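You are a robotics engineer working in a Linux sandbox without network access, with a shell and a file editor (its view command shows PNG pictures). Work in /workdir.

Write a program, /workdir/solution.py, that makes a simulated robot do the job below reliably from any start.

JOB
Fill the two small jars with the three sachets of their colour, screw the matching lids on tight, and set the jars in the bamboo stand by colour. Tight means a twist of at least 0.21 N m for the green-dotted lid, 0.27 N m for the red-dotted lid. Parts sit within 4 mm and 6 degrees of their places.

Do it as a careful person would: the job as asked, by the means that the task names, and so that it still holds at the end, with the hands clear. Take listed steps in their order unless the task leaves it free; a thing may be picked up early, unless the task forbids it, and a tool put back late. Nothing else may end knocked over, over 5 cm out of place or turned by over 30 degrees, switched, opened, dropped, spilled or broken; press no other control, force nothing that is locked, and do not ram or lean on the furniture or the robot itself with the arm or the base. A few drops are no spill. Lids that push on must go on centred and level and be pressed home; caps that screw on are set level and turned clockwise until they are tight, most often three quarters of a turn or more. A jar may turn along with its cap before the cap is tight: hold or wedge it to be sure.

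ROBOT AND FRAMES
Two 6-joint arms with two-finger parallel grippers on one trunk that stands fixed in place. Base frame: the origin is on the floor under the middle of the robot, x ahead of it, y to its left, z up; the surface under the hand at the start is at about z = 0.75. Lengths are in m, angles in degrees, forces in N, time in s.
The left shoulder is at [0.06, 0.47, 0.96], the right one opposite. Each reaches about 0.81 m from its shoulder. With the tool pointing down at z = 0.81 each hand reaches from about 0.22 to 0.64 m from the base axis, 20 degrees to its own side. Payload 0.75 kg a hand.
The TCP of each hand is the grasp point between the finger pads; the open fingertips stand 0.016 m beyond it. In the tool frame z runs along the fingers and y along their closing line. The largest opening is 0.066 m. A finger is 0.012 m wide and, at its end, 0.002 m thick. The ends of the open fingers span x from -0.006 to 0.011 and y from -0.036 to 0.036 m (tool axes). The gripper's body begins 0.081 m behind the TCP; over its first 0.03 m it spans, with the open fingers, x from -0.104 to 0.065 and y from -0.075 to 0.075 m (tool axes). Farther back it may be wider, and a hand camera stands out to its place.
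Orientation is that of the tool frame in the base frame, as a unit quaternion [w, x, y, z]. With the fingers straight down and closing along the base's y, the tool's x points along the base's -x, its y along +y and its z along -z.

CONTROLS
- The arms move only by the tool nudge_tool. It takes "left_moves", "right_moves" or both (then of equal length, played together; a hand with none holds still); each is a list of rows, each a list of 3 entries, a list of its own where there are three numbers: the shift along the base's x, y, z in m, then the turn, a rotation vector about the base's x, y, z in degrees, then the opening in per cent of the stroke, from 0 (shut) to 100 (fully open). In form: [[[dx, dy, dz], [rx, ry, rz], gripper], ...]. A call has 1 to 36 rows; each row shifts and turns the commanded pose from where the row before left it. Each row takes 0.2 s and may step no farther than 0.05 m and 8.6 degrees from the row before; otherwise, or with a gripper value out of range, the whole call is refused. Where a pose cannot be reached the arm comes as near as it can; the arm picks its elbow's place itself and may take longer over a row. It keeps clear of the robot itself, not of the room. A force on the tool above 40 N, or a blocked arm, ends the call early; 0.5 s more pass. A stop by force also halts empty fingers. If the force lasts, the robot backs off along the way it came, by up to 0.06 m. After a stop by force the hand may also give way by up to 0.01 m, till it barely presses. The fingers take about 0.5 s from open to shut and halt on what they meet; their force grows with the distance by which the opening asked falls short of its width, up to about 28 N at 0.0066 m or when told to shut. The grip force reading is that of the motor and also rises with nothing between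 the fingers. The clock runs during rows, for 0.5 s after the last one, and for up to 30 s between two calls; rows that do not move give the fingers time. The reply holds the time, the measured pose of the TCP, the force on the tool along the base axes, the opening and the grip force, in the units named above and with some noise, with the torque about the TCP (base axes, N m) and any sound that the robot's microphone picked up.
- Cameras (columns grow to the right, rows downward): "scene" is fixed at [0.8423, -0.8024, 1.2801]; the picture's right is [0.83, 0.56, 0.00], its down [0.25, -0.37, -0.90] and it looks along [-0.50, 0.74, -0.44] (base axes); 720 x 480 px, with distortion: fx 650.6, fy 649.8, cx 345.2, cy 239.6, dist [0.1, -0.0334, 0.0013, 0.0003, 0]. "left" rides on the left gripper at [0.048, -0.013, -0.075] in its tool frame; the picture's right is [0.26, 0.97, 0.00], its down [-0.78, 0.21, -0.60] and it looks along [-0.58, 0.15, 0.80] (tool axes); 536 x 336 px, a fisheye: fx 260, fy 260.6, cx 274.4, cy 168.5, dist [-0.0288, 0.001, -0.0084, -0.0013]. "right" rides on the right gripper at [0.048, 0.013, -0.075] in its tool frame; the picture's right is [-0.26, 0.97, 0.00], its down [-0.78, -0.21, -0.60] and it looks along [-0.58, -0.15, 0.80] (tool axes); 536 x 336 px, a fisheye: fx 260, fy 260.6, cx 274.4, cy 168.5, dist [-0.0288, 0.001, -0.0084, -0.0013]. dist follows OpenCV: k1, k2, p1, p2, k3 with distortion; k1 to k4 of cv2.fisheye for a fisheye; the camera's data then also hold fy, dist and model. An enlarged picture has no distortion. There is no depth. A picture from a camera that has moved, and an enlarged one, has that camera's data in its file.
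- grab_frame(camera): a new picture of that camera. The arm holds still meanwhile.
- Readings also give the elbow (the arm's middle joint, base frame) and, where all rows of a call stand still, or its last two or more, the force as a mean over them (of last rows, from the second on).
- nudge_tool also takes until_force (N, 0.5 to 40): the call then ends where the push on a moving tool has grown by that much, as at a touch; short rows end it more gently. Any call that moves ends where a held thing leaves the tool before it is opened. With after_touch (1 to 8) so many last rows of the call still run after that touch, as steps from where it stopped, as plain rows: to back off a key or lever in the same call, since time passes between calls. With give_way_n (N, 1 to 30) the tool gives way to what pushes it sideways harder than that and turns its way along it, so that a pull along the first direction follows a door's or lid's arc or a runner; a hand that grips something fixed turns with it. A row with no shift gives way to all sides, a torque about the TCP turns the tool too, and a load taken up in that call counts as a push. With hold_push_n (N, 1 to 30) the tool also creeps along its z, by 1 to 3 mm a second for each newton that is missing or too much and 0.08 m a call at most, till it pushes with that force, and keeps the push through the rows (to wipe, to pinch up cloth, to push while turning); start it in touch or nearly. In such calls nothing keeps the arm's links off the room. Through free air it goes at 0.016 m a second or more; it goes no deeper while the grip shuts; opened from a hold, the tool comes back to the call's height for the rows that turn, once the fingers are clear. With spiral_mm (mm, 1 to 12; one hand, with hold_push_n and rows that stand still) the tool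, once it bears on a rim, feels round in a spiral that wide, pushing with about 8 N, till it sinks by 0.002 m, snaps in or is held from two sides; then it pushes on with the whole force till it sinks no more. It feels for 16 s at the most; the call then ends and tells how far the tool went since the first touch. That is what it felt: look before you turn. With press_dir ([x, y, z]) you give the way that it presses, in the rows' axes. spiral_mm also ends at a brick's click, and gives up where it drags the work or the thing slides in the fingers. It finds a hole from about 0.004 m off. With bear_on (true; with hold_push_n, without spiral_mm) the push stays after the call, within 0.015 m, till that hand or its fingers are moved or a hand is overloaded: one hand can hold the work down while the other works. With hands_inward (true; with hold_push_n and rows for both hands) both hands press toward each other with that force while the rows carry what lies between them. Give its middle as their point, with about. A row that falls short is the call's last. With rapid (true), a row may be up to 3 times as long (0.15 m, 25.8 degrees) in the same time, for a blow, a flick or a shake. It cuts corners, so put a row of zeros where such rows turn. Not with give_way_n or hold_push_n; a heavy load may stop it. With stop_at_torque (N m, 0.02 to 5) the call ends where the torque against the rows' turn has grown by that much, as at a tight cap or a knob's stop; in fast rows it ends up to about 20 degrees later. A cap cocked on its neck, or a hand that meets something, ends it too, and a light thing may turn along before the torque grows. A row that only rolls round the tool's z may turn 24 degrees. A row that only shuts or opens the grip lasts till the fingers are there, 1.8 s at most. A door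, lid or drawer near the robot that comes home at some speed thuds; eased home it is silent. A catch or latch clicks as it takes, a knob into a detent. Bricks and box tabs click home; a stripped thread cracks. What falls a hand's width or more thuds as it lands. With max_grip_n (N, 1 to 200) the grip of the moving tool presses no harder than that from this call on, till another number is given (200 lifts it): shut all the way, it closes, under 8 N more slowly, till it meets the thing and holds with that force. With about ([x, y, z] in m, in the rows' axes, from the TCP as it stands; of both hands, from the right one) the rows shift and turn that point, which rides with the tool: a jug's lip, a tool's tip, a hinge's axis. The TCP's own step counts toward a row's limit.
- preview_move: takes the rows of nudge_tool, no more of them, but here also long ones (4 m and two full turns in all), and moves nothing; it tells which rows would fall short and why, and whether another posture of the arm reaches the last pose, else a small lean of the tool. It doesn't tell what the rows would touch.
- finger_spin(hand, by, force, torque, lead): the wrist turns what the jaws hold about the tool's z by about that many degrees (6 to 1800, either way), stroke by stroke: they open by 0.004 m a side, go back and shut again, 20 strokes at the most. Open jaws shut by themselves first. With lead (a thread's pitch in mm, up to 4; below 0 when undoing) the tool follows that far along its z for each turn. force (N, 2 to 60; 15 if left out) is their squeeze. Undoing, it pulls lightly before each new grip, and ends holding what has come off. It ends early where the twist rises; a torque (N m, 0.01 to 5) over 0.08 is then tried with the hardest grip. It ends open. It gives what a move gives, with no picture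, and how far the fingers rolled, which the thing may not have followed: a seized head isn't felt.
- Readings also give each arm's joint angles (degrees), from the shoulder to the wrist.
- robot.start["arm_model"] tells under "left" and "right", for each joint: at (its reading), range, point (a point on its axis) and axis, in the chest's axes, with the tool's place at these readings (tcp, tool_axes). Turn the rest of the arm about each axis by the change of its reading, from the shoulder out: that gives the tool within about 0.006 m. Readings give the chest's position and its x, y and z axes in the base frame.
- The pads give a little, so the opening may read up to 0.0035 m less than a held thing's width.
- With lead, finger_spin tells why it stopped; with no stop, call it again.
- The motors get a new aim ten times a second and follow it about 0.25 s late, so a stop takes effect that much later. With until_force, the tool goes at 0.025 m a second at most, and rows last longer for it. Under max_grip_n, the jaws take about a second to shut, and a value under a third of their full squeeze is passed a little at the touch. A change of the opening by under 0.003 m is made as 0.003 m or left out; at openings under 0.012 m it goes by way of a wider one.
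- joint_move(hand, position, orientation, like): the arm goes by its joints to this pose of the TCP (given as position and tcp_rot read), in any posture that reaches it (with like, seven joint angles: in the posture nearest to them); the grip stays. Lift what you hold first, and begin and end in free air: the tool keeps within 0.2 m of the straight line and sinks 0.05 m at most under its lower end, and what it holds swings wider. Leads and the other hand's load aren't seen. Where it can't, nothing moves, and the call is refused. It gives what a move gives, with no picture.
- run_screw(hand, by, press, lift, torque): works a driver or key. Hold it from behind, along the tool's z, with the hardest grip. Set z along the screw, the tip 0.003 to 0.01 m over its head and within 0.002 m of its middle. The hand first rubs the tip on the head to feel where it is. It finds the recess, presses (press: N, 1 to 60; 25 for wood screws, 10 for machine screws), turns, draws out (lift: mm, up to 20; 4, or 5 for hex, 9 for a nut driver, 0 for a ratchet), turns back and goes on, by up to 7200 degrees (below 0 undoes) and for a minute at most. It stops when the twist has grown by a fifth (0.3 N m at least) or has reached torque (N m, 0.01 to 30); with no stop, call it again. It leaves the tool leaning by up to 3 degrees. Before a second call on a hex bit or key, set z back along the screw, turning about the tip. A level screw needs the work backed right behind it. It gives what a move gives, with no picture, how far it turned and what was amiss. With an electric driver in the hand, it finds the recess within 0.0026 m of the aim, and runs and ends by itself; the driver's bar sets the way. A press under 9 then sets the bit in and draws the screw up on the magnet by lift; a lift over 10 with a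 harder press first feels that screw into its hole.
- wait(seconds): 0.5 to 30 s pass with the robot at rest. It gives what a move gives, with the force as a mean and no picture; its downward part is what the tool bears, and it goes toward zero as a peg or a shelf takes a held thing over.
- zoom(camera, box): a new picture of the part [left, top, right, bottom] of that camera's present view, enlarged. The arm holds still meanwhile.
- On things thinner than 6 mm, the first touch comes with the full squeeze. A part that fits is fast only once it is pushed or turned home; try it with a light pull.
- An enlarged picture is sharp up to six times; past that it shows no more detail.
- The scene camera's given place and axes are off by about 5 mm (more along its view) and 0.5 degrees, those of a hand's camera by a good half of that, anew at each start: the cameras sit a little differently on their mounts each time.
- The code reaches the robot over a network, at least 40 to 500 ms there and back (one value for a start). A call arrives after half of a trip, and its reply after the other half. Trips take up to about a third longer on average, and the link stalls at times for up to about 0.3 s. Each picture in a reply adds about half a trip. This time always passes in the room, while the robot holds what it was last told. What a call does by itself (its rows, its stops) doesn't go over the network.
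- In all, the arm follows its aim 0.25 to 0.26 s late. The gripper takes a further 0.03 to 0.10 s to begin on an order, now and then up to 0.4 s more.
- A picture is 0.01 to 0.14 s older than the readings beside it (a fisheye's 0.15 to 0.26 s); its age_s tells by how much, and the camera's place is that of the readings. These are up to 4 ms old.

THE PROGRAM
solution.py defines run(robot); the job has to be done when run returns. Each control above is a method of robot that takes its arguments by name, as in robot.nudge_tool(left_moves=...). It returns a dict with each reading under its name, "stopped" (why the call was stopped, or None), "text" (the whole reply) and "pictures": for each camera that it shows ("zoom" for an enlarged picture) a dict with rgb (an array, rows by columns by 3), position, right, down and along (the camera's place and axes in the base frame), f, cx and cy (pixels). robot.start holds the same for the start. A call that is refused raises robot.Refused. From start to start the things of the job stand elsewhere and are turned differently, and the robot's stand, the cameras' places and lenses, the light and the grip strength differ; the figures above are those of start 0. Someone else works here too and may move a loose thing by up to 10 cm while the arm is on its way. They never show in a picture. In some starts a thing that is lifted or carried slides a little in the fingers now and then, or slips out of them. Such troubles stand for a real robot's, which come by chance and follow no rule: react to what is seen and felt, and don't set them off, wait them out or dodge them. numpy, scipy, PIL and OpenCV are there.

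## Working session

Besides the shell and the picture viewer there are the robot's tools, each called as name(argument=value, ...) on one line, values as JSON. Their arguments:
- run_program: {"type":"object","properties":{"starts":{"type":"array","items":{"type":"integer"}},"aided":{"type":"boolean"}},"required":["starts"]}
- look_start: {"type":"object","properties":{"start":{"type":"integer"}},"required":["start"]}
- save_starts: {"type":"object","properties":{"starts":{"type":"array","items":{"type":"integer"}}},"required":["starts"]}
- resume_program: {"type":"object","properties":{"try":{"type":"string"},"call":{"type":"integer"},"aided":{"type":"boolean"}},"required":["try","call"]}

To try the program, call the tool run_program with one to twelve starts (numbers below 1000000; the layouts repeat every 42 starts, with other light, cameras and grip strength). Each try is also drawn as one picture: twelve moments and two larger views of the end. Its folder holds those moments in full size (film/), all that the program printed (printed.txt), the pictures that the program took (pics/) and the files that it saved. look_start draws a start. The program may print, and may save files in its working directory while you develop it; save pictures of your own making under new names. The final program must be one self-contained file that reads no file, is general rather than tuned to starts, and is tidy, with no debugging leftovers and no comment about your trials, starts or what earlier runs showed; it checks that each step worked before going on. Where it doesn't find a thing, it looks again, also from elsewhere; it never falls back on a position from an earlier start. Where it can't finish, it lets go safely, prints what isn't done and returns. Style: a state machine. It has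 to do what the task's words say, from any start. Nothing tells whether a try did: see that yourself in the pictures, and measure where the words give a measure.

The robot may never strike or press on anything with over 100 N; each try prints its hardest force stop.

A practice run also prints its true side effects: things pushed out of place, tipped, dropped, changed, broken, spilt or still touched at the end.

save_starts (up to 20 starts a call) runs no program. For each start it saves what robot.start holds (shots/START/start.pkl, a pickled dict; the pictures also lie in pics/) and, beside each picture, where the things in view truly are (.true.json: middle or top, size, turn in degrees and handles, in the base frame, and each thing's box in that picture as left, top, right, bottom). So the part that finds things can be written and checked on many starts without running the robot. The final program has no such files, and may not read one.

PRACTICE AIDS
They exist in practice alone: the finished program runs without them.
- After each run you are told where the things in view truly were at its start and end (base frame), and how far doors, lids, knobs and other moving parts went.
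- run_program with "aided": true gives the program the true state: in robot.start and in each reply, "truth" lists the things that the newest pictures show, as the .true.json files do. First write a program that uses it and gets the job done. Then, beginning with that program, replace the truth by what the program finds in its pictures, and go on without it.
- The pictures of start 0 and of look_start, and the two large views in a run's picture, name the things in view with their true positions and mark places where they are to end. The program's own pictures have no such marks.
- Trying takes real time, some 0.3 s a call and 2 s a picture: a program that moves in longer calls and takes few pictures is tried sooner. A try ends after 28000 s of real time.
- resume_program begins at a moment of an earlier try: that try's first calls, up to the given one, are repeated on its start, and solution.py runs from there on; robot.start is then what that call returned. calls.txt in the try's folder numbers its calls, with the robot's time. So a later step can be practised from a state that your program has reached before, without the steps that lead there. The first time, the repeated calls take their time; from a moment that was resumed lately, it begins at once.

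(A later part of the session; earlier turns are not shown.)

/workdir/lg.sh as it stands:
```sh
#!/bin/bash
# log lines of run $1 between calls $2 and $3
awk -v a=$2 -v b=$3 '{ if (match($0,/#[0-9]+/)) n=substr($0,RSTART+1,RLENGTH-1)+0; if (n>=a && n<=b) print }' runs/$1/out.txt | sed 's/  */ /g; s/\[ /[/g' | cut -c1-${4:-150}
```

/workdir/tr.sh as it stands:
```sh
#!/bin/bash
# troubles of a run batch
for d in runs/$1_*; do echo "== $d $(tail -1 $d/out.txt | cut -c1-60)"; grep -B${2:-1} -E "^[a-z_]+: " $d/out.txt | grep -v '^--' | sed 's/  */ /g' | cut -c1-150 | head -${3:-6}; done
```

```bash
cd /workdir && cat src/50_plans.py src/55_scout.py src/dev.py hooks_body.py
```

```text
# ---------------------------------------------------------------- plans

def side_grip(height, pitch):
    """The tool's pose in the frame of a jar that it holds from the side."""
    return frame((-0.006, 0, height), tool_axes(0, pitch * DEG))


LEVEL_GRIPS = [(0, side_grip(0.085, 84)), (0.6, side_grip(0.092, 84))]
ANY_GRIPS = LEVEL_GRIPS + [(4, side_grip(0.09, 70)), (8, side_grip(0.09, 55))]
LID_GRIP = frame(Z * 0.0205, tool_axes(0))
SACHET_GRIPS = [frame(Z * 0.11, tool_axes(0, pitch * DEG)) for pitch in (30, 22, 38, 14, 46)]
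SACHET_OPENING = 0.024

# While it is filled the jar leans away from the right hand, so that the sachets stack on its lower wall.
# A station is a frame at the jar's foot: x along the sachets' width, y toward that wall, z along the jar.
STATION_LEAN, STATION_TO_JAR = 24 * DEG, turn(Z * 110 * DEG)


class Planner:
    """Chooses ways, grips and places that keep the arms clear of the room and of their own limits."""

    TABLE_TOP = (Body(box((0.2, -0.8, TABLE - 0.1), (1.0, 0.8, TABLE))), frame())
    LOOKOUTS = ((0.3, 40, -5), (0.3, 55, 20), (0.24, 15, -10), (0.24, 15, 20), (0.3, 70, 0), (0.36, 55, 35))

    def __init__(self, scene):
        self.scene, self.table, self.troubled = scene, None, []
        self.left, self.right = scene.arms

    def room(self, *left_out):
        return self.scene.solids(*self.scene.arms, *left_out)

    def clutter(self, solids):
        return self.table.cost(solids) if self.table else 0.0

    def pose_costs(self, arm, tools, room, opening, load=()):
        """The costs of taking up these tool poses, more where something went wrong. load lists solids in the tool's frame."""
        yield 3 * sum(length(difference(tool, pose) * np.repeat((20, 6), 3)) < 1 for tool in tools for pose in self.troubled)
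        postures = [arm.joints_for(tool) for tool in tools]
        yield sum(arm.strain(q) for q in postures)
        for q, tool in zip(postures, tools):
            solids = arm.solids(q, opening) + [(body, tool @ held) for body, held in load]
            yield self.clutter(solids)
            yield sum(crowding(min(gap(solid, other) for solid in solids)) for other in room)

    def route(self, arm, goal):
        """Joint angles, one a row, that lead through free air to a pose: up, across and down.

        A jar is kept upright and low, and goes round things rather than over them.
        """
        start, room = arm.pose, self.scene.solids(arm) + [self.TABLE_TOP]
        load = [(thing.body, thing.held) for thing in self.scene.held_by(arm)]
        jars = [thing for thing in self.scene.held_by(arm) if isinstance(thing, Jar)]

        def moving(q):
            solids = arm.solids(q)
            return solids + [(body, solids[0][1] @ held) for body, held in load]

        def gaps(solids):
            return np.array([min(gap(solid, other, 0.025) for solid in solids) for other in room])

        def lean(tool):
            return sum((np.cross(Z, (tool @ jar.held)[:3, 2]) for jar in jars), np.zeros(3))

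        def rows(height, across, detour, righting):
            path = [arm.joints]
            over_start, over_goal = (stepped(pose, np.r_[Z * max(0, height - pose[2, 3]), -righting * lean(pose)])
                                     for pose in (start, goal))
            path += arm.line(path[-1], over_start) if righting or height > start[2, 3] else []
            halfway = shifted(stepped(over_start, difference(over_goal, over_start) / 2), detour)
            for pose in [halfway] * bool(detour.any()) + [over_goal]:
                path += across(path[-1], pose)
            return np.array(path + (arm.line(path[-1], goal) if righting or height > goal[2, 3] else []))

        def costs(option):
            yield (30 if jars else 6) * (option[0] - heights[0]) + 0.5 * (option[1] == arm.arc) + 6 * length(option[2])
            yield 4 * (is_leaning - option[3])
            path = rows(*option)
            yield 0.01 * len(path) + 50 * (length(path[-1] - arm.joints_for(goal)) > DEG)
            yield max(0, max(map(arm.strain, path)) - strain_at_ends)
            yield UNFIT * any(tilt(arm.tool_at(q) @ jar.held) > 45 * DEG for jar in jars for q in path)
            worst = np.zeros(len(room) + 1)
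            for solids in map(moving, np.concatenate([path[1:], (path[1:] + path[:-1]) / 2])):
                now = [crowding(margin) * (margin < allowed) for margin, allowed in zip(gaps(solids), at_ends)]
                now = np.maximum(worst, now + [self.clutter(solids) - clutter_at_ends])
                yield (now - worst).sum()
                worst = now

        ends = moving(arm.joints), moving(arm.joints_for(goal))
        at_ends = np.minimum(gaps(ends[0]), np.maximum(gaps(ends[1]), 3 * MM)) - MM
        clutter_at_ends = max(map(self.clutter, ends))
        strain_at_ends = min(max(arm.strain(arm.joints), arm.strain(arm.joints_for(goal))), UNFIT / 2)
        heights = min(start[2, 3], goal[2, 3]) + np.arange(0, 0.32, 0.03)
        options = list(itertools.product(heights, (arm.line, arm.arc), [Z * 0]))
        ways = (heights[:4], [arm.line]) if jars else (heights[::3], [arm.line, arm.arc])
        options += itertools.product(*ways, [*ring(6) * 0.07, *ring(8) * 0.14])
        is_leaning = int(max(length(lean(start)), length(lean(goal))) > 8 * DEG)
        best, _ = cheapest([(*option, righting) for option in options for righting in range(is_leaning + 1)], costs)
        require(best, f"the {arm.side} arm has no free way")
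        return list(rows(*best)[1:])

    @staticmethod
    def raised(arm, reach, inward, pitch):
        yaw = np.sign(arm.shoulder[1]) * -inward * DEG
        return frame(arm.shoulder + level(yaw) * reach + Z * 0.06, tool_axes(yaw, pitch * DEG))

    def rest(self, arm):
        """A pose out of the other arm's way."""
        return self.raised(arm, 0.24, 45, 0)

    def lookouts(self, arm):
        """Poses from which a hand's camera overlooks its side of the table."""
        return [self.raised(arm, *lookout) for lookout in self.LOOKOUTS]

    def viewpoint(self, arm, point, distance, yaw, pitch, slant):
        """The tool pose that has a point in view at a slant to the fingers, or None if it isn't free."""
        axes = tool_axes(yaw, pitch)
        ray = axes @ (-np.sin(slant), 0, np.cos(slant))
        tool = frame(point - ray * distance - axes @ (arm.mount[:3, 3] * (1, 0, 1)), axes)
        load = [(thing.body, thing.held) for thing in self.scene.held_by(arm)]
        return tool if sum(self.pose_costs(arm, [tool], self.scene.solids(arm), arm.opening, load)) < 2 else None

    def side_hold(self, arm, place, room, grips):
        """The best tool pose for holding a jar at a place from the side, and its cost."""
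        def tool(aside, grip):
            return frame(place[:3, 3], rot(Z * (arm.bearing(place[:3, 3]) + aside))) @ grip[1]

        def costs(option):
            yield option[1][0] + (option[0] / (35 * DEG)) ** 2
            hold = tool(*option)
            yield arm.wobble(hold)
            yield from self.pose_costs(arm, [hold, backed(hold), shifted(backed(hold), Z * 0.08)], room, STROKE)

        best, cost = cheapest(itertools.product(np.arange(-70, 71, 7) * DEG, grips), costs)
        return best and tool(*best), cost

    def lid_hold(self, lid, room):
        """The best tool pose for picking up a lid, and its cost."""
        def tool(aside):
            return on_table(lid.at(0), self.right.bearing(lid.at(0)) + aside) @ LID_GRIP

        def costs(aside):
            yield (aside / (120 * DEG)) ** 2
            yield from self.pose_costs(self.right, [tool(aside), backed(tool(aside), 0.06)], room, STROKE)

        best, cost = cheapest(np.arange(-150, 151, 15) * DEG, costs)
        return None if best is None else tool(best), cost

    def wound_back(self, point):
        """A lid's pose at a point from which the right wrist can turn it farthest clockwise."""
        return frame(point, rot(Z * (self.right.bearing(point) + 150 * DEG)))

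    def sachet_hold(self, sachet):
        """The tool pose for taking a sachet from the rack, with the hand on its own side."""
        flipped = sachet.pose[:3, 0] @ level(self.left.bearing(sachet.at(0))) < 0
        pose = sachet.pose @ turn(Z * np.pi * flipped)

        def cost(grip):
            tools = [shifted(pose @ grip, Z * lift) for lift in (0, 0.14)]
            return self.left.wobble(tools[0]) / 4 + sum(self.pose_costs(self.left, tools, [], SACHET_OPENING))

        return pose @ min(SACHET_GRIPS, key=cost)

    @staticmethod
    def jar_view(grip):
        """Where in a station the left hand holds its sachet while its camera looks at the jar."""
        return np.array([-max(0.055, 0.26 * np.tan(np.pi - tilt(grip)) - 0.07), 0, 0.165])

    def station(self, jar):
        """Where the right hand holds a jar for the left one to fill it."""
        room = self.room()
        picks = [self.sachet_hold(sachet) for sachet in self.scene.held_by(self.scene.rack) if sachet.colour == jar.colour]
        grips = [grip for grip in SACHET_GRIPS if any(abs(tilt(grip) - tilt(pick)) < 3 * DEG for pick in picks)] or SACHET_GRIPS[:1]
        picking = [solid for pick in picks for lift in (0, 0.07, 0.14)
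                   for solid in self.left.solids(self.left.joints_for(shifted(pick, Z * lift)), SACHET_OPENING)]

        def pose(x, y, height, yaw):
            return frame((x, y, TABLE + height), rot(Z * yaw) @ rot(-X * STATION_LEAN))

        def costs(option):
            yield 12 * option[2] + ((option[3] + 40 * DEG) / (40 * DEG)) ** 2 + 3 * abs(option[1] + 0.06)
            station = pose(*option)
            hold = station @ STATION_TO_JAR @ inverse(jar.held)
            fills = [station @ foot @ grip for grip in grips for foot in (
                frame(Z * 0.045), frame(Z * 0.134), frame(Z * 0.17, rot(-Y * 15 * DEG)), frame(self.jar_view(grip)))]
            holding = self.right.solids(self.right.joints_for(hold)) + [(jar.body, station)]
            yield 2 * (self.table.room_at(station[:3, 3]) < Jar.RADIUS) + 3 * (self.right.joints_for(hold)[4] > 0)
            yield 2 * self.left.wobble(fills[1]) + max(map(self.left.wobble, fills[2::4])) / 2 + self.right.wobble(hold) / 4
            yield from self.pose_costs(self.right, [hold], room, None, [(jar.body, jar.held)])
            yield from self.pose_costs(self.left, fills, room + holding[:2], SACHET_OPENING)
            yield 2 * crowding(min(gap(solid, other) for solid in holding for other in picking) - 0.01) if picks else 0

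        options = grid(np.arange(0.27, 0.5, 0.04), np.arange(-0.22, 0.1, 0.04), (0.028, 0.06, 0.15),
                       np.arange(-55, 21, 15) * DEG)
        best, _ = cheapest(options, costs)
        require(best is not None, "there is no room for filling the " + jar.name)
        return pose(*best)

    def places(self, jar, costs, *left_out):
        """The best place on the bare table to set a jar down, and its cost. costs(place, room) rates one."""
        room = self.room(jar, *left_out)
        points = grid(np.arange(0.24, 0.7, 0.015), np.arange(-0.6, 0.2, 0.015))

        def all_costs(place):
            yield crowding(2 * (self.table.room_at(place[:3, 3]) - Jar.RADIUS))
            rating = costs(place, room)
            yield next(rating)
            yield sum(crowding(1.5 * gap((jar.body, place), other)) for other in room)
            yield from rating
            yield self.side_hold(self.right, place, room, [(0, inverse(jar.held))] if jar.holder else LEVEL_GRIPS)[1]

        return cheapest(map(on_table, points[self.table.room_at(points) > Jar.RADIUS]), all_costs)

    def capping_costs(self, jar, place, room):
        """The costs of screwing a jar's lid on at a place, with the left hand steadying the jar."""
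        turning = frame(place[:3, 3] + Z * (Jar.LID_SET + 0.04), tool_axes(self.right.bearing(place[:3, 3])))
        reaching = frame(place[:3, 3], rot(Z * self.left.bearing(place[:3, 3]))) @ LEVEL_GRIPS[0][1]
        yield (sum(arm.strain(arm.joints_for(tool)) for arm, tool in ((self.right, turning), (self.left, reaching)))
               + self.right.wobble(shifted(turning, -Z * 0.02)))
        hold, cost = self.side_hold(self.left, place, room, LEVEL_GRIPS)
        yield cost
        lid = self.scene.lids[jar.colour]
        if not lid.holder:
            steadying = self.left.solids(self.left.joints_for(hold), 2 * Jar.RADIUS) + [(jar.body, place)]
            yield self.lid_hold(lid, [solid for solid in room if solid[0] is not Lid.body or apart(solid[1], lid.pose) > MM] + steadying)[1]

    def capping_place(self, jar, *left_out):
        return self.places(jar, functools.partial(self.capping_costs, jar), *left_out)

    def parking_place(self, jar):
        """A place where a jar is in nobody's way."""
        scene = self.scene
        lids = [lid for lid in scene.lids.values() if not lid.holder]
        others = [other for other in scene.jars.values() if other is not jar and not other.holder]

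        def costs(place, room):
            crowded = [apart(place, lid.pose) - 0.065 for lid in lids]
            crowded += [apart(place, scene.stand.well(colour)) - 0.06 for colour in COLOURS]
            yield (sum(crowding(margin / 2.5) for margin in crowded)
                   + 25 * max(0, 0.92 - length(place[:2, 3] - self.left.shoulder[:2])))
            for other in others:
                room = self.room(jar, other) + [(jar.body, place)]
                yield self.side_hold(self.right, other.pose, room, ANY_GRIPS)[1]

        return self.places(jar, costs)

    def easiest(self, jars):
        return min(jars, key=lambda jar: self.side_hold(self.right, jar.pose, self.room(jar), LEVEL_GRIPS)[1])

    def next_to_cap(self, jars):
        """The jar to go on with, and whether it can be capped where it stands or has to be moved."""
        ready, cost = cheapest(jars, lambda jar: self.capping_costs(jar, jar.pose, self.room(jar)))
        if cost < 20:
            return ready, True
        jar = self.easiest(jars)
        other, = set(self.scene.jars.values()) - {jar}
        moved = self.capping_place(jar)[1]
        cleared = self.capping_place(jar, other)[1] + 12 if moved > 12 else UNFIT
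        if ready and cost < min(moved, cleared) + 12:
            return ready, True
        return jar if moved <= cleared else other, False

    def grips_for_well(self, jar, room):
        """The grips that a jar may be taken or held with, each with the cost of setting it in its well."""
        grips = [(0, inverse(jar.held))] if jar.holder else ANY_GRIPS
        return [(self.side_hold(self.right, self.scene.stand.well(jar.colour), room, [grip])[1], grip[1]) for grip in grips]

    def next_to_stand(self, jars):
        """The jar to begin with, so that neither is in the way of the other."""
        def costs(order):
            yield 6 * (not order[0].holder)
            poses = {jar: jar.pose for jar in self.scene.jars.values()}
            for jar in order:
                room = self.room(*poses) + [(other.body, pose) for other, pose in poses.items() if other is not jar]
                poses[jar], grips = self.scene.stand.well(jar.colour), self.grips_for_well(jar, room)
                yield grips[0][0] if jar.holder else self.side_hold(self.right, jar.pose, room, grips)[1]

        order, _ = cheapest(itertools.permutations(jars), costs)
        return order[0] if order else None


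# ---------------------------------------------------------------- looking about

class Scout:
    """Takes the hand cameras about to find the things and to keep track of them."""

    # A view is (how far the hand is turned outward, its pitch, the distance, the angle between the fingers and the ray).
    VIEWS = ((0, 5, 0.30, 14), (45, 15, 0.29, 14), (-25, 15, 0.29, 14), (0, 35, 0.30, 14), (25, -10, 0.27, 14),
             (40, 35, 0.30, 14), (-20, -10, 0.27, 14), (0, 50, 0.30, 14), (70, 10, 0.29, 14), (15, 25, 0.38, 14),
             (15, 55, 0.4, 14))

    def __init__(self, scene, plan):
        self.scene, self.plan = scene, plan
        self.wide_views, self.knows_fingers, self.searches = [], set(), dict.fromkeys(scene.arms, 0)

    def travel(self, arm, goal):
        if arm.miss(goal) > 3 * MM:
            arm.follow(self.plan.route(arm, goal))

    def withdraw(self, arm):
        self.travel(arm, self.plan.rest(arm))

    def look(self, arm):
        picture = arm.look()
        self.wide_views.append((arm, picture))
        if arm not in self.knows_fingers and arm.grip > 99 and self.scene.sight_fingertips(arm):
            self.knows_fingers.add(arm)
        return picture

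    def look_round(self, arm, point, count):
        """Take a hand's camera to one free viewpoint of a point after another."""
        for aside, pitch, distance, slant in self.VIEWS:
            yaw = arm.bearing(point) + np.sign(arm.shoulder[1]) * aside * DEG
            tool = self.plan.viewpoint(arm, point, distance, yaw, pitch * DEG, slant * DEG)
            if count and tool is not None and tool[2, 3] > TABLE + 0.16:
                self.travel(arm, tool)
                count -= 1
                yield

    def search(self, arm, things):
        """Look over the table from one lookout after another till the things are found."""
        for lookout in np.roll(self.plan.lookouts(arm), -self.searches[arm], 0):
            if not any(thing.is_missed for thing in things):
                break
            self.travel(arm, lookout)
            picture = self.look(arm)
            for thing in things:
                if thing.is_missed and thing.found:
                    self.scene.sight(arm, thing, 0.012)
            for thing in things:
                if thing.is_missed:
                    picture.pose = arm.camera_at(picture.joints)
                    self.scene.discover(arm, picture, thing)
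        self.searches[arm] += 1

    def check(self, arm, thing, times=1):
        """Measure a thing from good viewpoints, and tell whether it is still about where it was."""
        thing.is_missed = True
        for _ in self.look_round(arm, thing.at(thing.eye_level), times + 2):
            times -= self.scene.sight(arm, thing, 0.012)
            if not times:
                break
        return not thing.is_missed

    def finds_in_hand(self, arm, thing):
        """Measure a thing that a hand still feels. If it has slid out of that hand's view, the other hand looks."""
        scene, (other,) = self.scene, set(self.scene.arms) - {arm}
        if scene.track(arm, thing):
            return True
        scene.put(thing, arm, thing.held @ frame(-Z * 0.03 * isinstance(thing, Jar)), scene.GRIPPED * 4)
        return any(scene.track(other, thing) for _ in self.look_round(other, thing.at(thing.eye_level), 3))

    def finds_in_pocket(self, arm, sachet):
        """Whether a sachet that has got away from the fingers is back in its pocket."""
        last_known, votes = sachet.pose, np.zeros(3)
        self.scene.put_in_pocket(sachet)
        for _ in self.look_round(arm, sachet.at(0.08), 3):
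            votes += self.scene.colour_votes(arm, arm.look(), sachet)
        is_there = votes[COLOURS.index(sachet.colour)] > 0.35 * votes[2]
        if not is_there:
            self.scene.put_down(sachet, last_known)
        return is_there

    def calibrate(self, arm, things):
        """Find some things and see them from several sides, which reveals the errors of an arm's readings."""
        scene = self.scene
        scene.mistrust(arm)
        self.knows_fingers.discard(arm)
        for thing in things:
            if thing.found and not thing.holder:
                scene.loosen(thing, scene.STANDING)
        self.search(arm, things)
        things, sightings, scene.surprises = [thing for thing in things if thing.found], 0, 0
        require(things, f"the {arm.side} camera finds nothing")
        for _ in self.look_round(arm, np.mean([thing.at(0.02) for thing in things[:3]], 0), 5):
            self.look(arm)
            if scene.stand.found and not scene.sight(arm, scene.stand, 0.025):
                scene.sight(arm, scene.stand, 0.07)
            sightings += sum(scene.sight(arm, thing, 0.025) for thing in things if thing is not scene.stand)
        require(sightings > 2 and scene.surprises < 2, f"the {arm.side} camera's pictures don't agree")

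    def read_colours(self, arm):
        """Tell the sachets' colours from the arm's wide pictures."""
        votes = np.zeros((len(self.scene.sachets), 3))
        for _, picture in [view for view in self.wide_views if view[0] is arm][-5:]:
            picture.pose = arm.camera_at(picture.joints)
            votes += [self.scene.colour_votes(arm, picture, sachet) for sachet in self.scene.sachets]
        greenness = (votes[:, 0] - votes[:, 1]) / (votes[:, 2] + 0.01)
        require(np.sum(greenness > 0.1) == np.sum(greenness < -0.1) == 3, "the sachets' colours aren't plain")
        for sachet, value in zip(self.scene.sachets, greenness):
            sachet.colour = "green" if value > 0 else "red"


# ---- development only
import pickle, sys, traceback, time
np.set_printoptions(suppress=True, linewidth=200, precision=1)
class Tap:
    def __init__(s, robot):
        s._r = robot; s.start = robot.start; s.Refused = robot.Refused; s.log = []; s.npic = 3
    def __getattr__(s, name):
        f = getattr(s._r, name)
        def g(**k):
            r = f(**k)
            s.log.append((name, k, {a: ({c: {x: y for x, y in p.items() if x != 'rgb'} for c, p in b.items()} if a == 'pictures' else b) for a, b in r.items()}))
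            return r
        return g
    def save(s):
        pickle.dump(s.log, open('log.pkl', 'wb'))
        pickle.dump({k: v for k, v in s.start.items()}, open('start.pkl', 'wb'))
TAP = None
def N(): return '#%d' % len(TAP.log) if TAP else ''
def dev_run(robot, body):
    import contextlib
    global TAP
    TAP = Tap(robot)
    with open('out.txt', 'w') as f, contextlib.redirect_stdout(f):
        try: body(TAP)
        except BaseException: traceback.print_exc(file=f); print(traceback.format_exc()[-300:], file=sys.stderr)
        finally: TAP.save()
def pz(p): return '%s y%.0f t%.1f' % (p[:3, 3] * 1000 - [0, 0, 750], heading(p[:3, 0]) / DEG, tilt(p) / DEG)
def wrap_method(cls, name):
    def deco(f):
        old = getattr(cls, name)
        setattr(cls, name, lambda self, *a, **k: f(old, self, *a, **k))
    return deco
LAST = {}
@wrap_method(Sighting, '__init__')
def _(old, self, *a, **k):
    old(self, *a, **k); LAST['s'] = self
@wrap_method(Scene, 'sight')
def _(old, self, arm, thing, *a, **k):
    LAST['s'] = None; before = thing.pose; r = old(self, arm, thing, *a, **k); s = LAST['s']
    if s is not None:
        print('   ', N(), 'sight', arm.side[0], thing.name, 'OK' if r else 'NO', 'cov %.2f odd %.1f' % (s.cover, getattr(s, 'oddness', -1)), 'saw', (s.pose[:3, 3] - before[:3, 3]) * 1000, 'now', pz(thing.pose), true_of(TAP.log[-1][2], thing))
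        SEEN.append((len(TAP.log), arm.side, thing.name, before, s.pose, s.picture.pose, bool(r)))
    return r
SEEN = []
@wrap_method(Scene, 'sight_fingertips')
def _(old, self, arm):
    r = old(self, arm); print('   ', N(), 'tips', arm.side, r, '%.2f' % LAST['s'].cover, arm.errors[6:9] * 1000); return r
@wrap_method(Arm, 'settle')
def _(old, self, goal, *a, **k):
    n = len(TAP.log)
    try: old(self, goal, *a, **k)
    finally:
        d = difference(self.pose, goal); print('   ', N(), 'settle', self.side[0], len(TAP.log) - n, 'calls', d[:3] * 1000, d[3:] / DEG, 'q', np.round(self.joints / DEG))
def true_of(reply, thing):
    key = {'stand': 'stand', 'rack': 'rack'}.get(thing.name) or ('sachet' if isinstance(thing, Sachet) else 'small jar' if isinstance(thing, Jar) else thing.name)
    mid = {Stand: 0.012, Rack: 0.025, Sachet: 0.06, Jar: 0.067, Lid: 0.008}[type(thing)]
    T = reply.get('truth'); T = T.get('things', T) if isinstance(T, dict) else T
    c = [t for t in T or [] if key in t['name'] and (key == 'rack' or 'rack' not in t['name']) and 'centre' in t]
    if not c: return ''
    t = min(c, key=lambda t: length(np.array(t['centre']) - thing.at(mid)))
    return 'ERR %s tilt %s/%.1f' % ((thing.at(mid) - t['centre']) * 1000, t.get('tilt'), tilt(thing.pose) / DEG)
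@wrap_method(Arm, 'dip')
def _(old, self, entry, depth):
    n = len(TAP.log); old(self, entry, depth); d = difference(self.pose, entry); print('   ', N(), 'dip', len(TAP.log) - n, 'calls', d[:3] * 1000, d[3:] / DEG, 'F', self.reading[self.side + '_force'])
@wrap_method(Job, 'sticks_out')
def _(old, self, *a):
    r = old(self, *a); print('   ', N(), 'sticks_out', a, r); return r
PEEKS = []
def traced(name):
    def f(old, self):
        print(N(), name, self.jar.name if self.jar else '', 't %.0f' % self.right.reading['time_s'], 'open %.1f %.1f' % (self.left.opening * 1000, self.right.opening * 1000), flush=True)
        STATES.append((len(TAP.log), name, pickle.dumps(snapshot(self))))
        return old(self)
    old = getattr(Job, name); g = lambda self: f(old, self); g.__name__ = name; setattr(Job, name, g)
def snapshot(job):
    sc = job.scene; M = sc.arms + sc.things
    return dict(state=sc.state, doubt=sc.doubt, things=[(t.anchor, M.index(t.holder) if t.holder else None, t.colour) for t in sc.things],
                arms=[(a.joints, a.command, a.grip, a.lag, a.lag_doubt) for a in sc.arms], jar=job.jar and job.jar.colour,
                sachet=job.sachet and sc.sachets.index(job.sachet), tight=[j.colour for j in job.tight])
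STATES = []
STATE_NAMES = 'survey choose_step take_jar present_jar pick_sachet insert_sachet release_sachet put_jar steady_jar pick_lid lift_lid set_lid screw_lid stand_jar inspect recover find_again finish'.split()
for _n in STATE_NAMES: traced(_n)
@wrap_method(Arm, 'move')
def _(old, self, *goals, **k):
    old(self, *goals, **k)
    if k.get('touching'):
        d = difference(self.pose, goals[-1]); print('   ', N(), 'touch', self.side[0], d[:3] * 1000, d[3:] / DEG, 'F', self.reading[self.side + '_force'])
@wrap_method(Job, 'twist_stroke')
def _(old, self, needed):
    n = len(TAP.log); h = self.right.pose[2, 3]
    try: return old(self, needed)
    finally: print('   ', N(), 'twist', [(round(r['right_joint angles'][-1]), r['right_wrist_torque'][2]) for _, _, r in TAP.log[n:]][-8:], 'sank %.1f' % ((h - self.right.pose[2, 3]) * 1000), 'open', self.right.opening, self.left.opening)
def dump_truth(job):
    r = job.robot.grab_frame(camera='scene'); T = r.get('truth'); T = T.get('things', T) if isinstance(T, dict) else T
    for t in T or []:
        if 'centre' in t and any(k in t['name'] for k in ('jar', 'lid', 'sachet')): print('      TRUE', t['name'][:18], np.round(np.array(t['centre']) * 1000 - [0, 0, 750]), t.get('yaw'), t.get('tilt'))
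@wrap_method(Job, 'recover')
def _(old, self):
    dump_truth(self); return old(self)
Job.recover.__name__ = 'recover'
def body(robot):
    job = Job(robot)
    try: job.run()
    finally:
        print('cpu', time.process_time(), 't', job.right.reading['time_s'])
        pickle.dump(dict(seen=SEEN, peeks=PEEKS, states=STATES, table=job.plan.table and job.plan.table.__dict__), open('survey.pkl', 'wb'))
        print('troubles', job.troubles, 'left', len(job.unfilled()), len(job.uncapped()), len(job.unplaced()), file=sys.stderr)
def run(robot): dev_run(robot, body)
NOW = dict(job=None, hooks=[], count={}, state=None, nth=0)
def due(*actions):
    for h in NOW['hooks']:
        if h[:2] == (NOW['state'], NOW['nth']) and h[2] in actions:
            NOW['hooks'].remove(h); print('HOOK', h); return h
def hooked(name):
    old = getattr(Job, name)
    def g(self):
        if NOW['job'] is not self:
            p = np.array(self.robot.start['pictures']['scene']['position'])
            NOW.update(job=self, count={}, hooks=sum((list(v[1]) for v in HOOKS.values() if length(p - v[0]) < 2e-4), []))
        NOW['count'][name] = NOW['nth'] = NOW['count'].get(name, 0) + 1; NOW['state'] = name
        h = due('shift', 'stop')
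        if h and h[2] == 'stop': return None
        if h:
            t = {'jar': lambda: self.jar, 'lid': lambda: self.lid, 'stand': lambda: self.scene.stand, 'rack': lambda: self.scene.rack}[h[3][0]]()
            d = [float(x) for x in h[3][1:]] + [0]
            t.anchor = shifted(t.anchor @ turn(Z * d[2] * DEG), np.r_[d[:2], 0] * MM)
        return old(self)
    g.__name__ = name; setattr(Job, name, g)
for _n in STATE_NAMES: hooked(_n)
@wrap_method(Scout, 'travel')
def _(old, self, arm, goal):
    h = self.scene.held_by(arm) and due('drop', 'lay', 'slip')
    if not h: return old(self, arm, goal)
    thing = self.scene.held_by(arm)[0]
    if h[2] == 'lay':
        x, y, yaw = map(float, h[3]); lying = frame((x / 1000, y / 1000, TABLE + 0.033), rot(Z * yaw * DEG) @ rot(Y * 84 * DEG)) @ frame(-Z * 0.077)
        tool = lying @ inverse(thing.held); arm.move(shifted(arm.pose, Z * 0.1)); arm.follow(arm.arc(arm.joints, shifted(tool, Z * 0.15))); arm.settle(shifted(tool, Z * 0.02), 2 * MM); arm.move(tool, touching=True)
        arm.set_grip(STROKE); arm.move(shifted(arm.pose, Z * 0.1)); arm.set_grip(0); raise Trouble('laid down')
    path = self.plan.route(arm, goal); k = max(1, int(len(path) * float(h[3][0])))
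    arm.follow(path[:k]); print('   DROP at', pz(thing.pose)); arm.set_grip(thing.width + 0.003 if h[2] == 'slip' else STROKE if thing.width > 0.02 else 0.02); arm.set_grip(0, thing.grip_force)
    if path[k:]: arm.follow(path[k:])
```

```bash
cd /workdir && ./lg.sh 028_start3 155 215 170 | head -90
```

```text
 #156 settle l 2 calls [0.9 0.1 0.5] [0. 0.1 0.2] q [-59. 14. 96. -5. 21. -21.]
 #157 touch l [-0.1 -0.9 0.4] [0.2 0.1 -0. ] F [1.7, -2.9, 0.4]
 #158 sticks_out (0.14, 0.17) True
 #159 touch l [0.3 0.9 -1.6] [0.4 -0.2 -0. ] F [-2.0, 1.4, -1.3]
#159 release_sachet green jar t 276 open 6.3 56.6
 #161 touch l [0.5 1.5 -2. ] [0.1 -0.1 0.2] F [3.5, -4.7, 0.3]
 #162 sticks_out (0.126, 0.142) False
#162 put_jar green jar t 281 open 20.4 56.6
 #164 sight r green jar OK cov 0.75 odd -1.0 saw [0.6 0.8 -0.1] now [311.1 -101.6 25.3] y72 t23.5 ERR [2.3 -3.1 1.8] tilt 24/23.5
HOOK ('put_jar', 1, 'slip', ['0.01'])
 DROP at [314.6 -98.3 29.6] y71 t20.2
put_jar: the green jar has slipped out
 TRUE bamboo jar stand [516. -186. 12.] 25.0 0
 TRUE small jar [480. -461. 71.] 26.0 14
 TRUE slim tea sachet [486. -465. 70.] -120.0 108
 TRUE slim tea sachet [472. -456. 67.] -120.0 104
 TRUE slim tea sachet [481. -459. 69.] -120.0 107
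 TRUE small jar [433. -318. 67.] -67.0 0
 TRUE slim tea sachet [336. 75. 66.] -100.0 90
 TRUE slim tea sachet [390. 122. 66.] -100.0 90
 TRUE slim tea sachet [370. 12. 66.] -101.0 90
 TRUE green-dotted lid [304. -355. 8.] -120.0 0
 TRUE red-dotted lid [327. -447. 8.] -78.0 0
 TRUE sachet rack [358. 71. 25.] -100.0 0
#169 recover green jar t 307 open 20.4 41.1
 #170 sight r green jar OK cov 0.41 odd -1.0 saw [9.1 -6.4 -3. ] now [520.1 -473.9 41.2] y1 t9.5 ERR [32. -5.5 36.3] tilt 14/9.5
#170 find_again green jar t 307 open 20.4 41.1
#170 choose_step green jar t 307 open 20.4 41.1
#170 put_jar green jar t 307 open 20.4 41.1
put_jar: the green jar has slipped out
 TRUE bamboo jar stand [516. -186. 12.] 25.0 0
 TRUE small jar [480. -461. 71.] 26.0 14
 TRUE slim tea sachet [486. -465. 70.] -120.0 108
 TRUE slim tea sachet [472. -456. 67.] -120.0 103
 TRUE slim tea sachet [481. -459. 69.] -120.0 107
 TRUE small jar [433. -318. 67.] -67.0 0
 TRUE slim tea sachet [336. 75. 66.] -100.0 90
 TRUE slim tea sachet [390. 122. 66.] -100.0 90
 TRUE slim tea sachet [370. 12. 66.] -101.0 90
 TRUE green-dotted lid [304. -355. 8.] -120.0 0
 TRUE red-dotted lid [327. -447. 8.] -78.0 0
 TRUE sachet rack [358. 71. 25.] -100.0 0
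#171 recover green jar t 307 open 20.4 41.1
 #172 sight r green jar OK cov 0.42 odd 1.4 saw [2.6 -0.5 1.1] now [522.1 -474.3 41.9] y1 t10.9 ERR [32.1 -5.5 36.7] tilt 14/10.9
#172 find_again green jar t 307 open 20.4 41.1
#172 choose_step green jar t 307 open 20.4 41.1
#172 put_jar green jar t 307 open 20.4 41.1
put_jar: the green jar has slipped out
 TRUE bamboo jar stand [516. -186. 12.] 25.0 0
 TRUE small jar [480. -461. 71.] 26.0 14
 TRUE slim tea sachet [486. -465. 70.] -120.0 108
 TRUE slim tea sachet [472. -456. 67.] -120.0 103
 TRUE slim tea sachet [481. -459. 69.] -120.0 107
 TRUE small jar [433. -318. 67.] -67.0 0
 TRUE slim tea sachet [336. 75. 66.] -100.0 90
 TRUE slim tea sachet [390. 122. 66.] -100.0 90
 TRUE slim tea sachet [370. 12. 66.] -101.0 90
 TRUE green-dotted lid [304. -355. 8.] -120.0 0
 TRUE red-dotted lid [327. -447. 8.] -78.0 0
 TRUE sachet rack [358. 71. 25.] -100.0 0
#173 recover green jar t 307 open 20.4 41.1
 #174 sight r green jar NO cov 0.26 odd -1.0 saw [-0.7 -1.7 -0.1] now [522.1 -474.3 41.9] y1 t10.9 ERR [32.1 -5.5 36.7] tilt 14/10.9
 #175 sight r green jar OK cov 0.42 odd -1.0 saw [-11.8 3.7 -4.4] now [521.8 -474.6 42.1] y1 t10.9 ERR [32.2 -5.5 36.9] tilt 14/10.9
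#175 find_again green jar t 307 open 20.4 41.1
#175 choose_step green jar t 307 open 20.4 41.1
#175 put_jar green jar t 307 open 20.4 41.1
put_jar: the green jar has slipped out
 TRUE bamboo jar stand [516. -186. 12.] 25.0 0
 TRUE small jar [480. -461. 71.] 26.0 14
 TRUE slim tea sachet [486. -465. 70.] -119.0 108
 TRUE slim tea sachet [472. -456. 67.] -120.0 103
 TRUE slim tea sachet [481. -459. 69.] -119.0 107
 TRUE small jar [433. -318. 67.] -67.0 0
 TRUE slim tea sachet [336. 75. 66.] -100.0 90
 TRUE slim tea sachet [390. 122. 66.] -100.0 90
 TRUE slim tea sachet [370. 12. 66.] -101.0 90
 TRUE green-dotted lid [304. -355. 8.] -120.0 0
 TRUE red-dotted lid [327. -447. 8.] -78.0 0
 TRUE sachet rack [358. 71. 25.] -100.0 0
#176 recover green jar t 307 open 20.4 41.1
 #177 sight r green jar NO cov 0.20 odd -1.0 saw [-1.6 0.1 -1.2] now [521.9 -474.6 42.1] y1 t10.9 ERR [32.3 -5.5 36.9] tilt 14/10.9
 #178 sight r green jar OK cov 0.47 odd -1.0 saw [-13.1 4.2 -5. ] now [521.4 -474.5 41.8] y0 t10.5 ERR [31.1 -5.5 36.7] tilt 14/10.5
#178 find_again green jar t 307 open 20.4 41.1
#178 choose_step green jar t 307 open 20.4 41.1
#178 put_jar green jar t 307 open 20.4 41.1
put_jar: the green jar has slipped out
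 TRUE bamboo jar stand [516. -186. 12.] 25.0 0
 TRUE small jar [481. -461. 71.] 26.0 14
 TRUE slim tea sachet [486. -465. 70.] -119.0 108
 TRUE slim tea sachet [472. -456. 67.] -120.0 103
```

```bash
cd /workdir && for r in 019 021 023 025; do ./tr.sh $r 0 3 | grep -v '^==' -B1 | grep -v '^--' | cut -c1-170; done; ls runs | cut -c1-3 | uniq -c | tr '\n' ' '
```

```text
== runs/019_start0 <run_path>.Trouble: the right arm has no free way
insert_sachet: the sachet has met something in the jar's mouth
insert_sachet: the sachet has met something in the jar's mouth
insert_sachet: the sachet has met something in the jar's mouth
== runs/019_start1 cpu 52.414609805 t 1300.6
set_lid: the red-dotted lid hasn't gone over the neck
== runs/019_start4 <run_path>.Trouble: the right arm has no free way
insert_sachet: the sachet has met something in the jar's mouth
take_jar: the red jar hasn't come along
put_jar: the red jar isn't in the hand
== runs/019_start5 <run_path>.Trouble: the right arm has no free way
insert_sachet: the sachet has met something in the jar's mouth
insert_sachet: the sachet has met something in the jar's mouth
insert_sachet: the sachet has met something in the jar's mouth
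== runs/019_start6 cpu 67.566945688 t 989.3
insert_sachet: the left hand doesn't get to its aim
insert_sachet: the left hand doesn't get to its aim
== runs/019_start7 <run_path>.Trouble: the right arm has no free way
insert_sachet: the sachet has met something in the jar's mouth
insert_sachet: the sachet has met something in the jar's mouth
insert_sachet: the left hand doesn't get to its aim
== runs/019_start9 <run_path>.Trouble: the right arm has no free way
insert_sachet: the sachet has met something in the jar's mouth
present_jar: the right arm has no free way
present_jar: the right arm has no free way
== runs/021_start0 cpu 32.368050964 t 1141.4
screw_lid: the green-dotted lid isn't seen on its jar
pick_lid: the green-dotted lid isn't where it was
pick_lid: the green-dotted lid isn't where it was
== runs/021_start14 cpu 30.116529915 t 1020.5
set_lid: the green-dotted lid hasn't gone over the neck
== runs/021_start15 cpu 36.486665689 t 1072.2
put_jar: the red jar has slipped out
take_jar: the right arm was stopped: row 1 (row 1: the arm would meet the robot's body; short by 0.006 m and 1.0 degrees)
take_jar: the right arm was stopped: row 1 (row 1: the arm would meet the robot's body; short by 0.005 m and 0.0 degrees)
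== runs/021_start18 cpu 11.830360838 t 552.2
insert_sachet: the sachet isn't seen over the jar
insert_sachet: the sachet isn't seen over the jar
insert_sachet: the sachet isn't seen over the jar
== runs/023_start0 cpu 34.585388328 t 1187.6
set_lid: the green-dotted lid doesn't go into its place
== runs/023_start14 cpu 41.051891441 t 1134.7
set_lid: the red-dotted lid doesn't go into its place
== runs/023_start24 cpu 58.801802765 t 1202.9
set_lid: the green-dotted lid doesn't go into its place
== runs/025_start30 cpu 73.590708925 t 1289.8
survey: the sachets' colours aren't plain
survey: the sachets' colours aren't plain
== runs/025_start37 cpu 59.881265357 t 1534.1
stand_jar: the red jar has slipped out
find_again: the red jar isn't found
find_again: the red jar isn't found
      1 003       3 004       1 005       4 006       1 007       1 008       1 009       1 010       1 011       1 012       3 013       1 014       1 015       2 016       8 017       1 018      10 019       8 020      10 021       1 022      10 023       1 024      12 025       8 026       6 027       8 028 
```

```bash
cd /workdir && ./lg.sh 028_start4 60 110 170 | grep -v "slim tea" | head -70
```

```text
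 #61 sight l stand OK cov 1.00 odd 0.8 saw [-0.2 0.1 1. ] now [396.9 -90.9 0.1] y27 t0.0 ERR [-0.1 -2.8 0.1] tilt 0/0.0
 #62 sight l rack OK cov 0.79 odd 5.3 saw [-0.6 -0.3 1.2] now [392.3 114.7 -0.1] y-98 t0.0 ERR [3.3 -4.3 -0.1] tilt 0/0.0
 #65 sight l rack OK cov 0.90 odd 1.3 saw [0.9 -1.3 -0.2] now [391.9 114.9 -0.1] y-98 t0.0 ERR [3. -4.1 -0.1] tilt 0/0.0
 #68 sight l rack OK cov 1.00 odd 1.8 saw [-0.6 1.5 -1.9] now [390.9 115.8 -0.1] y-98 t0.0 ERR [1.9 -3.2 -0.1] tilt 0/0.0
#68 find_again t 68 open 65.9 65.9
#69 choose_step t 74 open 65.9 65.9
HOOK ('take_jar', 1, 'shift', ['jar', '50', '-40'])
#69 take_jar green jar t 74 open 65.9 65.9
take_jar: the right arm was stopped: stopped in row 6 (right hand): the force on the tool passed its limit at 40 N (the readings are from after the stop); the commanded p
 TRUE bamboo jar stand [397. -88. 12.] 28.0 0
 TRUE small jar [431. -329. 68.] -71.0 4
 TRUE small jar [473. -220. 67.] 3.0 0
 TRUE green-dotted lid [339. -216. 8.] -85.0 0
 TRUE red-dotted lid [345. -315. 8.] -90.0 0
 TRUE sachet rack [389. 119. 25.] -97.0 0
#73 recover green jar t 86 open 65.9 65.9
#73 find_again green jar t 86 open 65.9 65.9
 #77 sight r stand OK cov 0.96 odd 1.9 saw [-0.4 0.4 -0.2] now [396.7 -90.8 0.1] y27 t0.0 ERR [-0.3 -2.8 0.1] tilt 0/0.0
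 #78 sight r green-dotted lid OK cov 1.00 odd 1.2 saw [-0.7 0.1 0.9] now [337.3 -218.3 -0. ] y0 t0.0 ERR [-1.7 -2.3 -0. ] tilt 0/0.0
 #79 sight r red-dotted lid OK cov 1.00 odd 0.9 saw [-0.2 0.3 0.2] now [342.4 -317.7 -0.1] y0 t0.0 ERR [-2.6 -2.7 -0.1] tilt 0/0.0
 #80 sight r green jar NO cov 0.15 odd -1.0 saw [-1.9 16.4 1.1] now [473.4 -371.6 -0. ] y0 t0.0 ERR [46.4 -43.6 -0. ] tilt 0/0.0
 #81 sight r red jar OK cov 0.88 odd 0.8 saw [-0.7 -0.1 0.5] now [471. -224.2 0.1] y-0 t0.0 ERR [-2. -4.2 0.1] tilt 0/0.0
 #82 sight r rack OK cov 1.00 odd 2.0 saw [1.4 3.2 -1.7] now [390.4 115.7 -0.1] y-98 t0.0 ERR [1.4 -3.3 -0.1] tilt 0/0.0
 #83 sight r green jar OK cov 0.88 odd 0.4 saw [1.6 1.1 0.5] now [423.5 -331.7 0. ] y0 t0.0 ERR [-3.5 -3.7 0. ] tilt 0/0.0
#84 choose_step green jar t 102 open 65.9 65.9
#84 take_jar green jar t 102 open 65.9 65.9
 #89 sight r green jar OK cov 0.92 odd 0.7 saw [0.2 -0.7 0.5] now [423.3 -331.9 0. ] y-0 t0.0 ERR [-3.7 -3.9 0. ] tilt 0/0.0
 #90 settle r 1 calls [-0.2 0.5 -0.2] [0.1 0. -0.1] q [-13. 39. 147. -62. -88. -2.]
 #95 settle r 5 calls [0. 0.5 -0.2] [-0. -0. 0.1] q [-3. 39. 142. -52. -86. 2.]
 #97 touch r [-0.2 -0.1 -0.9] [-0. -0. -0.2] F [-0.1, -1.6, -5.1]
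 #98 sight r green jar OK cov 0.84 odd -1.0 saw [0.1 0.2 0.1] now [423. -331.4 24.3] y49 t0.1 ERR [-3. -3.3 0.3] tilt 0/0.1
#98 choose_step green jar t 132 open 65.9 56.5
#98 present_jar green jar t 132 open 65.9 56.5
 #100 sight r green jar OK cov 0.80 odd -1.0 saw [0.1 0.7 0.1] now [307.7 -60.2 53.9] y72 t24.8 ERR [-1.2 -2.7 0.7] tilt 25/24.8
#100 pick_sachet green jar t 139 open 65.9 56.5
 #103 sight l rack OK cov 1.00 odd 1.1 saw [0.3 -0. 0.5] now [390.4 115.7 -0.1] y-98 t0.0 ERR [1.4 -3.3 -0.1] tilt 0/0.0
 #104 settle l 0 calls [-0.6 0.6 -0.6] [0.2 -0.2 0.1] q [-30. 14. 108. -37. 52. 90.]
 #107 settle l 3 calls [0.6 0.4 0. ] [-0.1 0.1 0.2] q [-30. 18. 110. -41. 47. 96.]
 #109 touch l [-0.2 0. -0.3] [0. -0.2 0.1] F [0.3, 0.8, -1.7]
#109 insert_sachet green jar t 160 open 6.1 56.5
```

```bash
cd /workdir && grep -E "^#|^[a-z_]+: |HOOK|DROP" runs/028_start4/out.txt | cut -c1-140 | sed -n 28,120p
```

```text
#193 insert_sachet red jar t 344 open 6.1 56.5
#202 release_sachet red jar t 364 open 6.1 56.5
#205 pick_sachet red jar t 370 open 20.2 56.5
#215 insert_sachet red jar t 391 open 6.1 56.5
#226 release_sachet red jar t 412 open 6.1 56.5
#229 pick_sachet red jar t 417 open 20.2 56.5
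#236 insert_sachet red jar t 434 open 6.1 56.5
#248 release_sachet red jar t 457 open 6.3 56.5
#251 put_jar red jar t 461 open 20.2 56.5
#260 choose_step red jar t 482 open 20.2 65.9
#260 steady_jar red jar t 482 open 20.2 65.9
steady_jar: the right arm was stopped: row 22 (row 22: the arm can't take that pose from this posture; short by 0.006 m and 3.0 degrees)
#262 recover red jar t 488 open 20.2 65.9
#262 find_again red jar t 488 open 20.2 65.9
#273 choose_step red jar t 502 open 20.2 65.9
#273 steady_jar red jar t 502 open 20.2 65.9
#281 pick_lid red jar t 519 open 56.5 65.9
#301 lift_lid red jar t 554 open 56.5 58.0
#303 set_lid red jar t 556 open 56.5 58.0
#326 screw_lid red jar t 599 open 56.5 58.0
#375 choose_step red jar t 666 open 65.9 65.9
#375 take_jar red jar t 666 open 65.9 65.9
take_jar: the right arm was stopped: row 15 (row 15: the arm can't take that pose from this posture; short by 0.001 m and 5.0 degrees)
#379 recover red jar t 688 open 65.9 65.9
#379 find_again red jar t 688 open 65.9 65.9
#388 choose_step red jar t 701 open 65.9 65.9
#388 take_jar red jar t 701 open 65.9 65.9
take_jar: the right arm was stopped: row 17 (row 17: the arm can't take that pose from this posture; short by 0.007 m and 4.0 degrees)
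#391 recover red jar t 714 open 65.9 65.9
#391 find_again red jar t 714 open 65.9 65.9
#401 choose_step red jar t 727 open 65.9 65.9
#401 take_jar red jar t 727 open 65.9 65.9
#419 choose_step red jar t 769 open 65.9 56.5
#419 put_jar red jar t 769 open 65.9 56.5
#427 choose_step red jar t 790 open 65.9 65.9
#427 take_jar green jar t 790 open 65.9 65.9
#436 choose_step green jar t 809 open 65.9 56.5
#436 put_jar green jar t 809 open 65.9 56.5
#450 choose_step green jar t 838 open 65.9 65.9
#450 steady_jar green jar t 838 open 65.9 65.9
#463 pick_lid green jar t 869 open 56.5 65.9
#488 lift_lid green jar t 912 open 56.5 58.6
#490 set_lid green jar t 914 open 56.5 58.6
set_lid: the right hand doesn't get to its aim
#503 recover green jar t 941 open 56.5 58.6
#520 survey green jar t 976 open 65.9 65.9
#606 find_again green jar t 1076 open 65.9 65.9
find_again: the green jar isn't found
#644 recover green jar t 1132 open 65.9 65.9
#644 find_again green jar t 1132 open 65.9 65.9
find_again: the green jar isn't found
#689 recover green jar t 1186 open 65.9 65.9
#689 find_again green jar t 1186 open 65.9 65.9
find_again: the green jar isn't found
#732 recover green jar t 1239 open 65.9 65.9
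#732 find_again green jar t 1239 open 65.9 65.9
find_again: the green jar isn't found
#775 recover green jar t 1292 open 65.9 65.9
#775 find_again green jar t 1292 open 65.9 65.9
find_again: the green jar isn't found
#816 recover green jar t 1344 open 65.9 65.9
#816 survey green jar t 1344 open 65.9 65.9
#900 find_again green jar t 1435 open 65.9 65.9
find_again: the green jar isn't found
#938 recover green jar t 1491 open 65.9 65.9
#938 find_again green jar t 1491 open 65.9 65.9
find_again: the green jar isn't found
#984 recover green jar t 1546 open 65.9 65.9
#984 find_again green jar t 1546 open 65.9 65.9
find_again: the green jar isn't found
#1027 recover green jar t 1599 open 65.9 65.9
#1027 find_again green jar t 1599 open 65.9 65.9
find_again: the green jar isn't found
#1069 finish green jar t 1652 open 65.9 65.9
```

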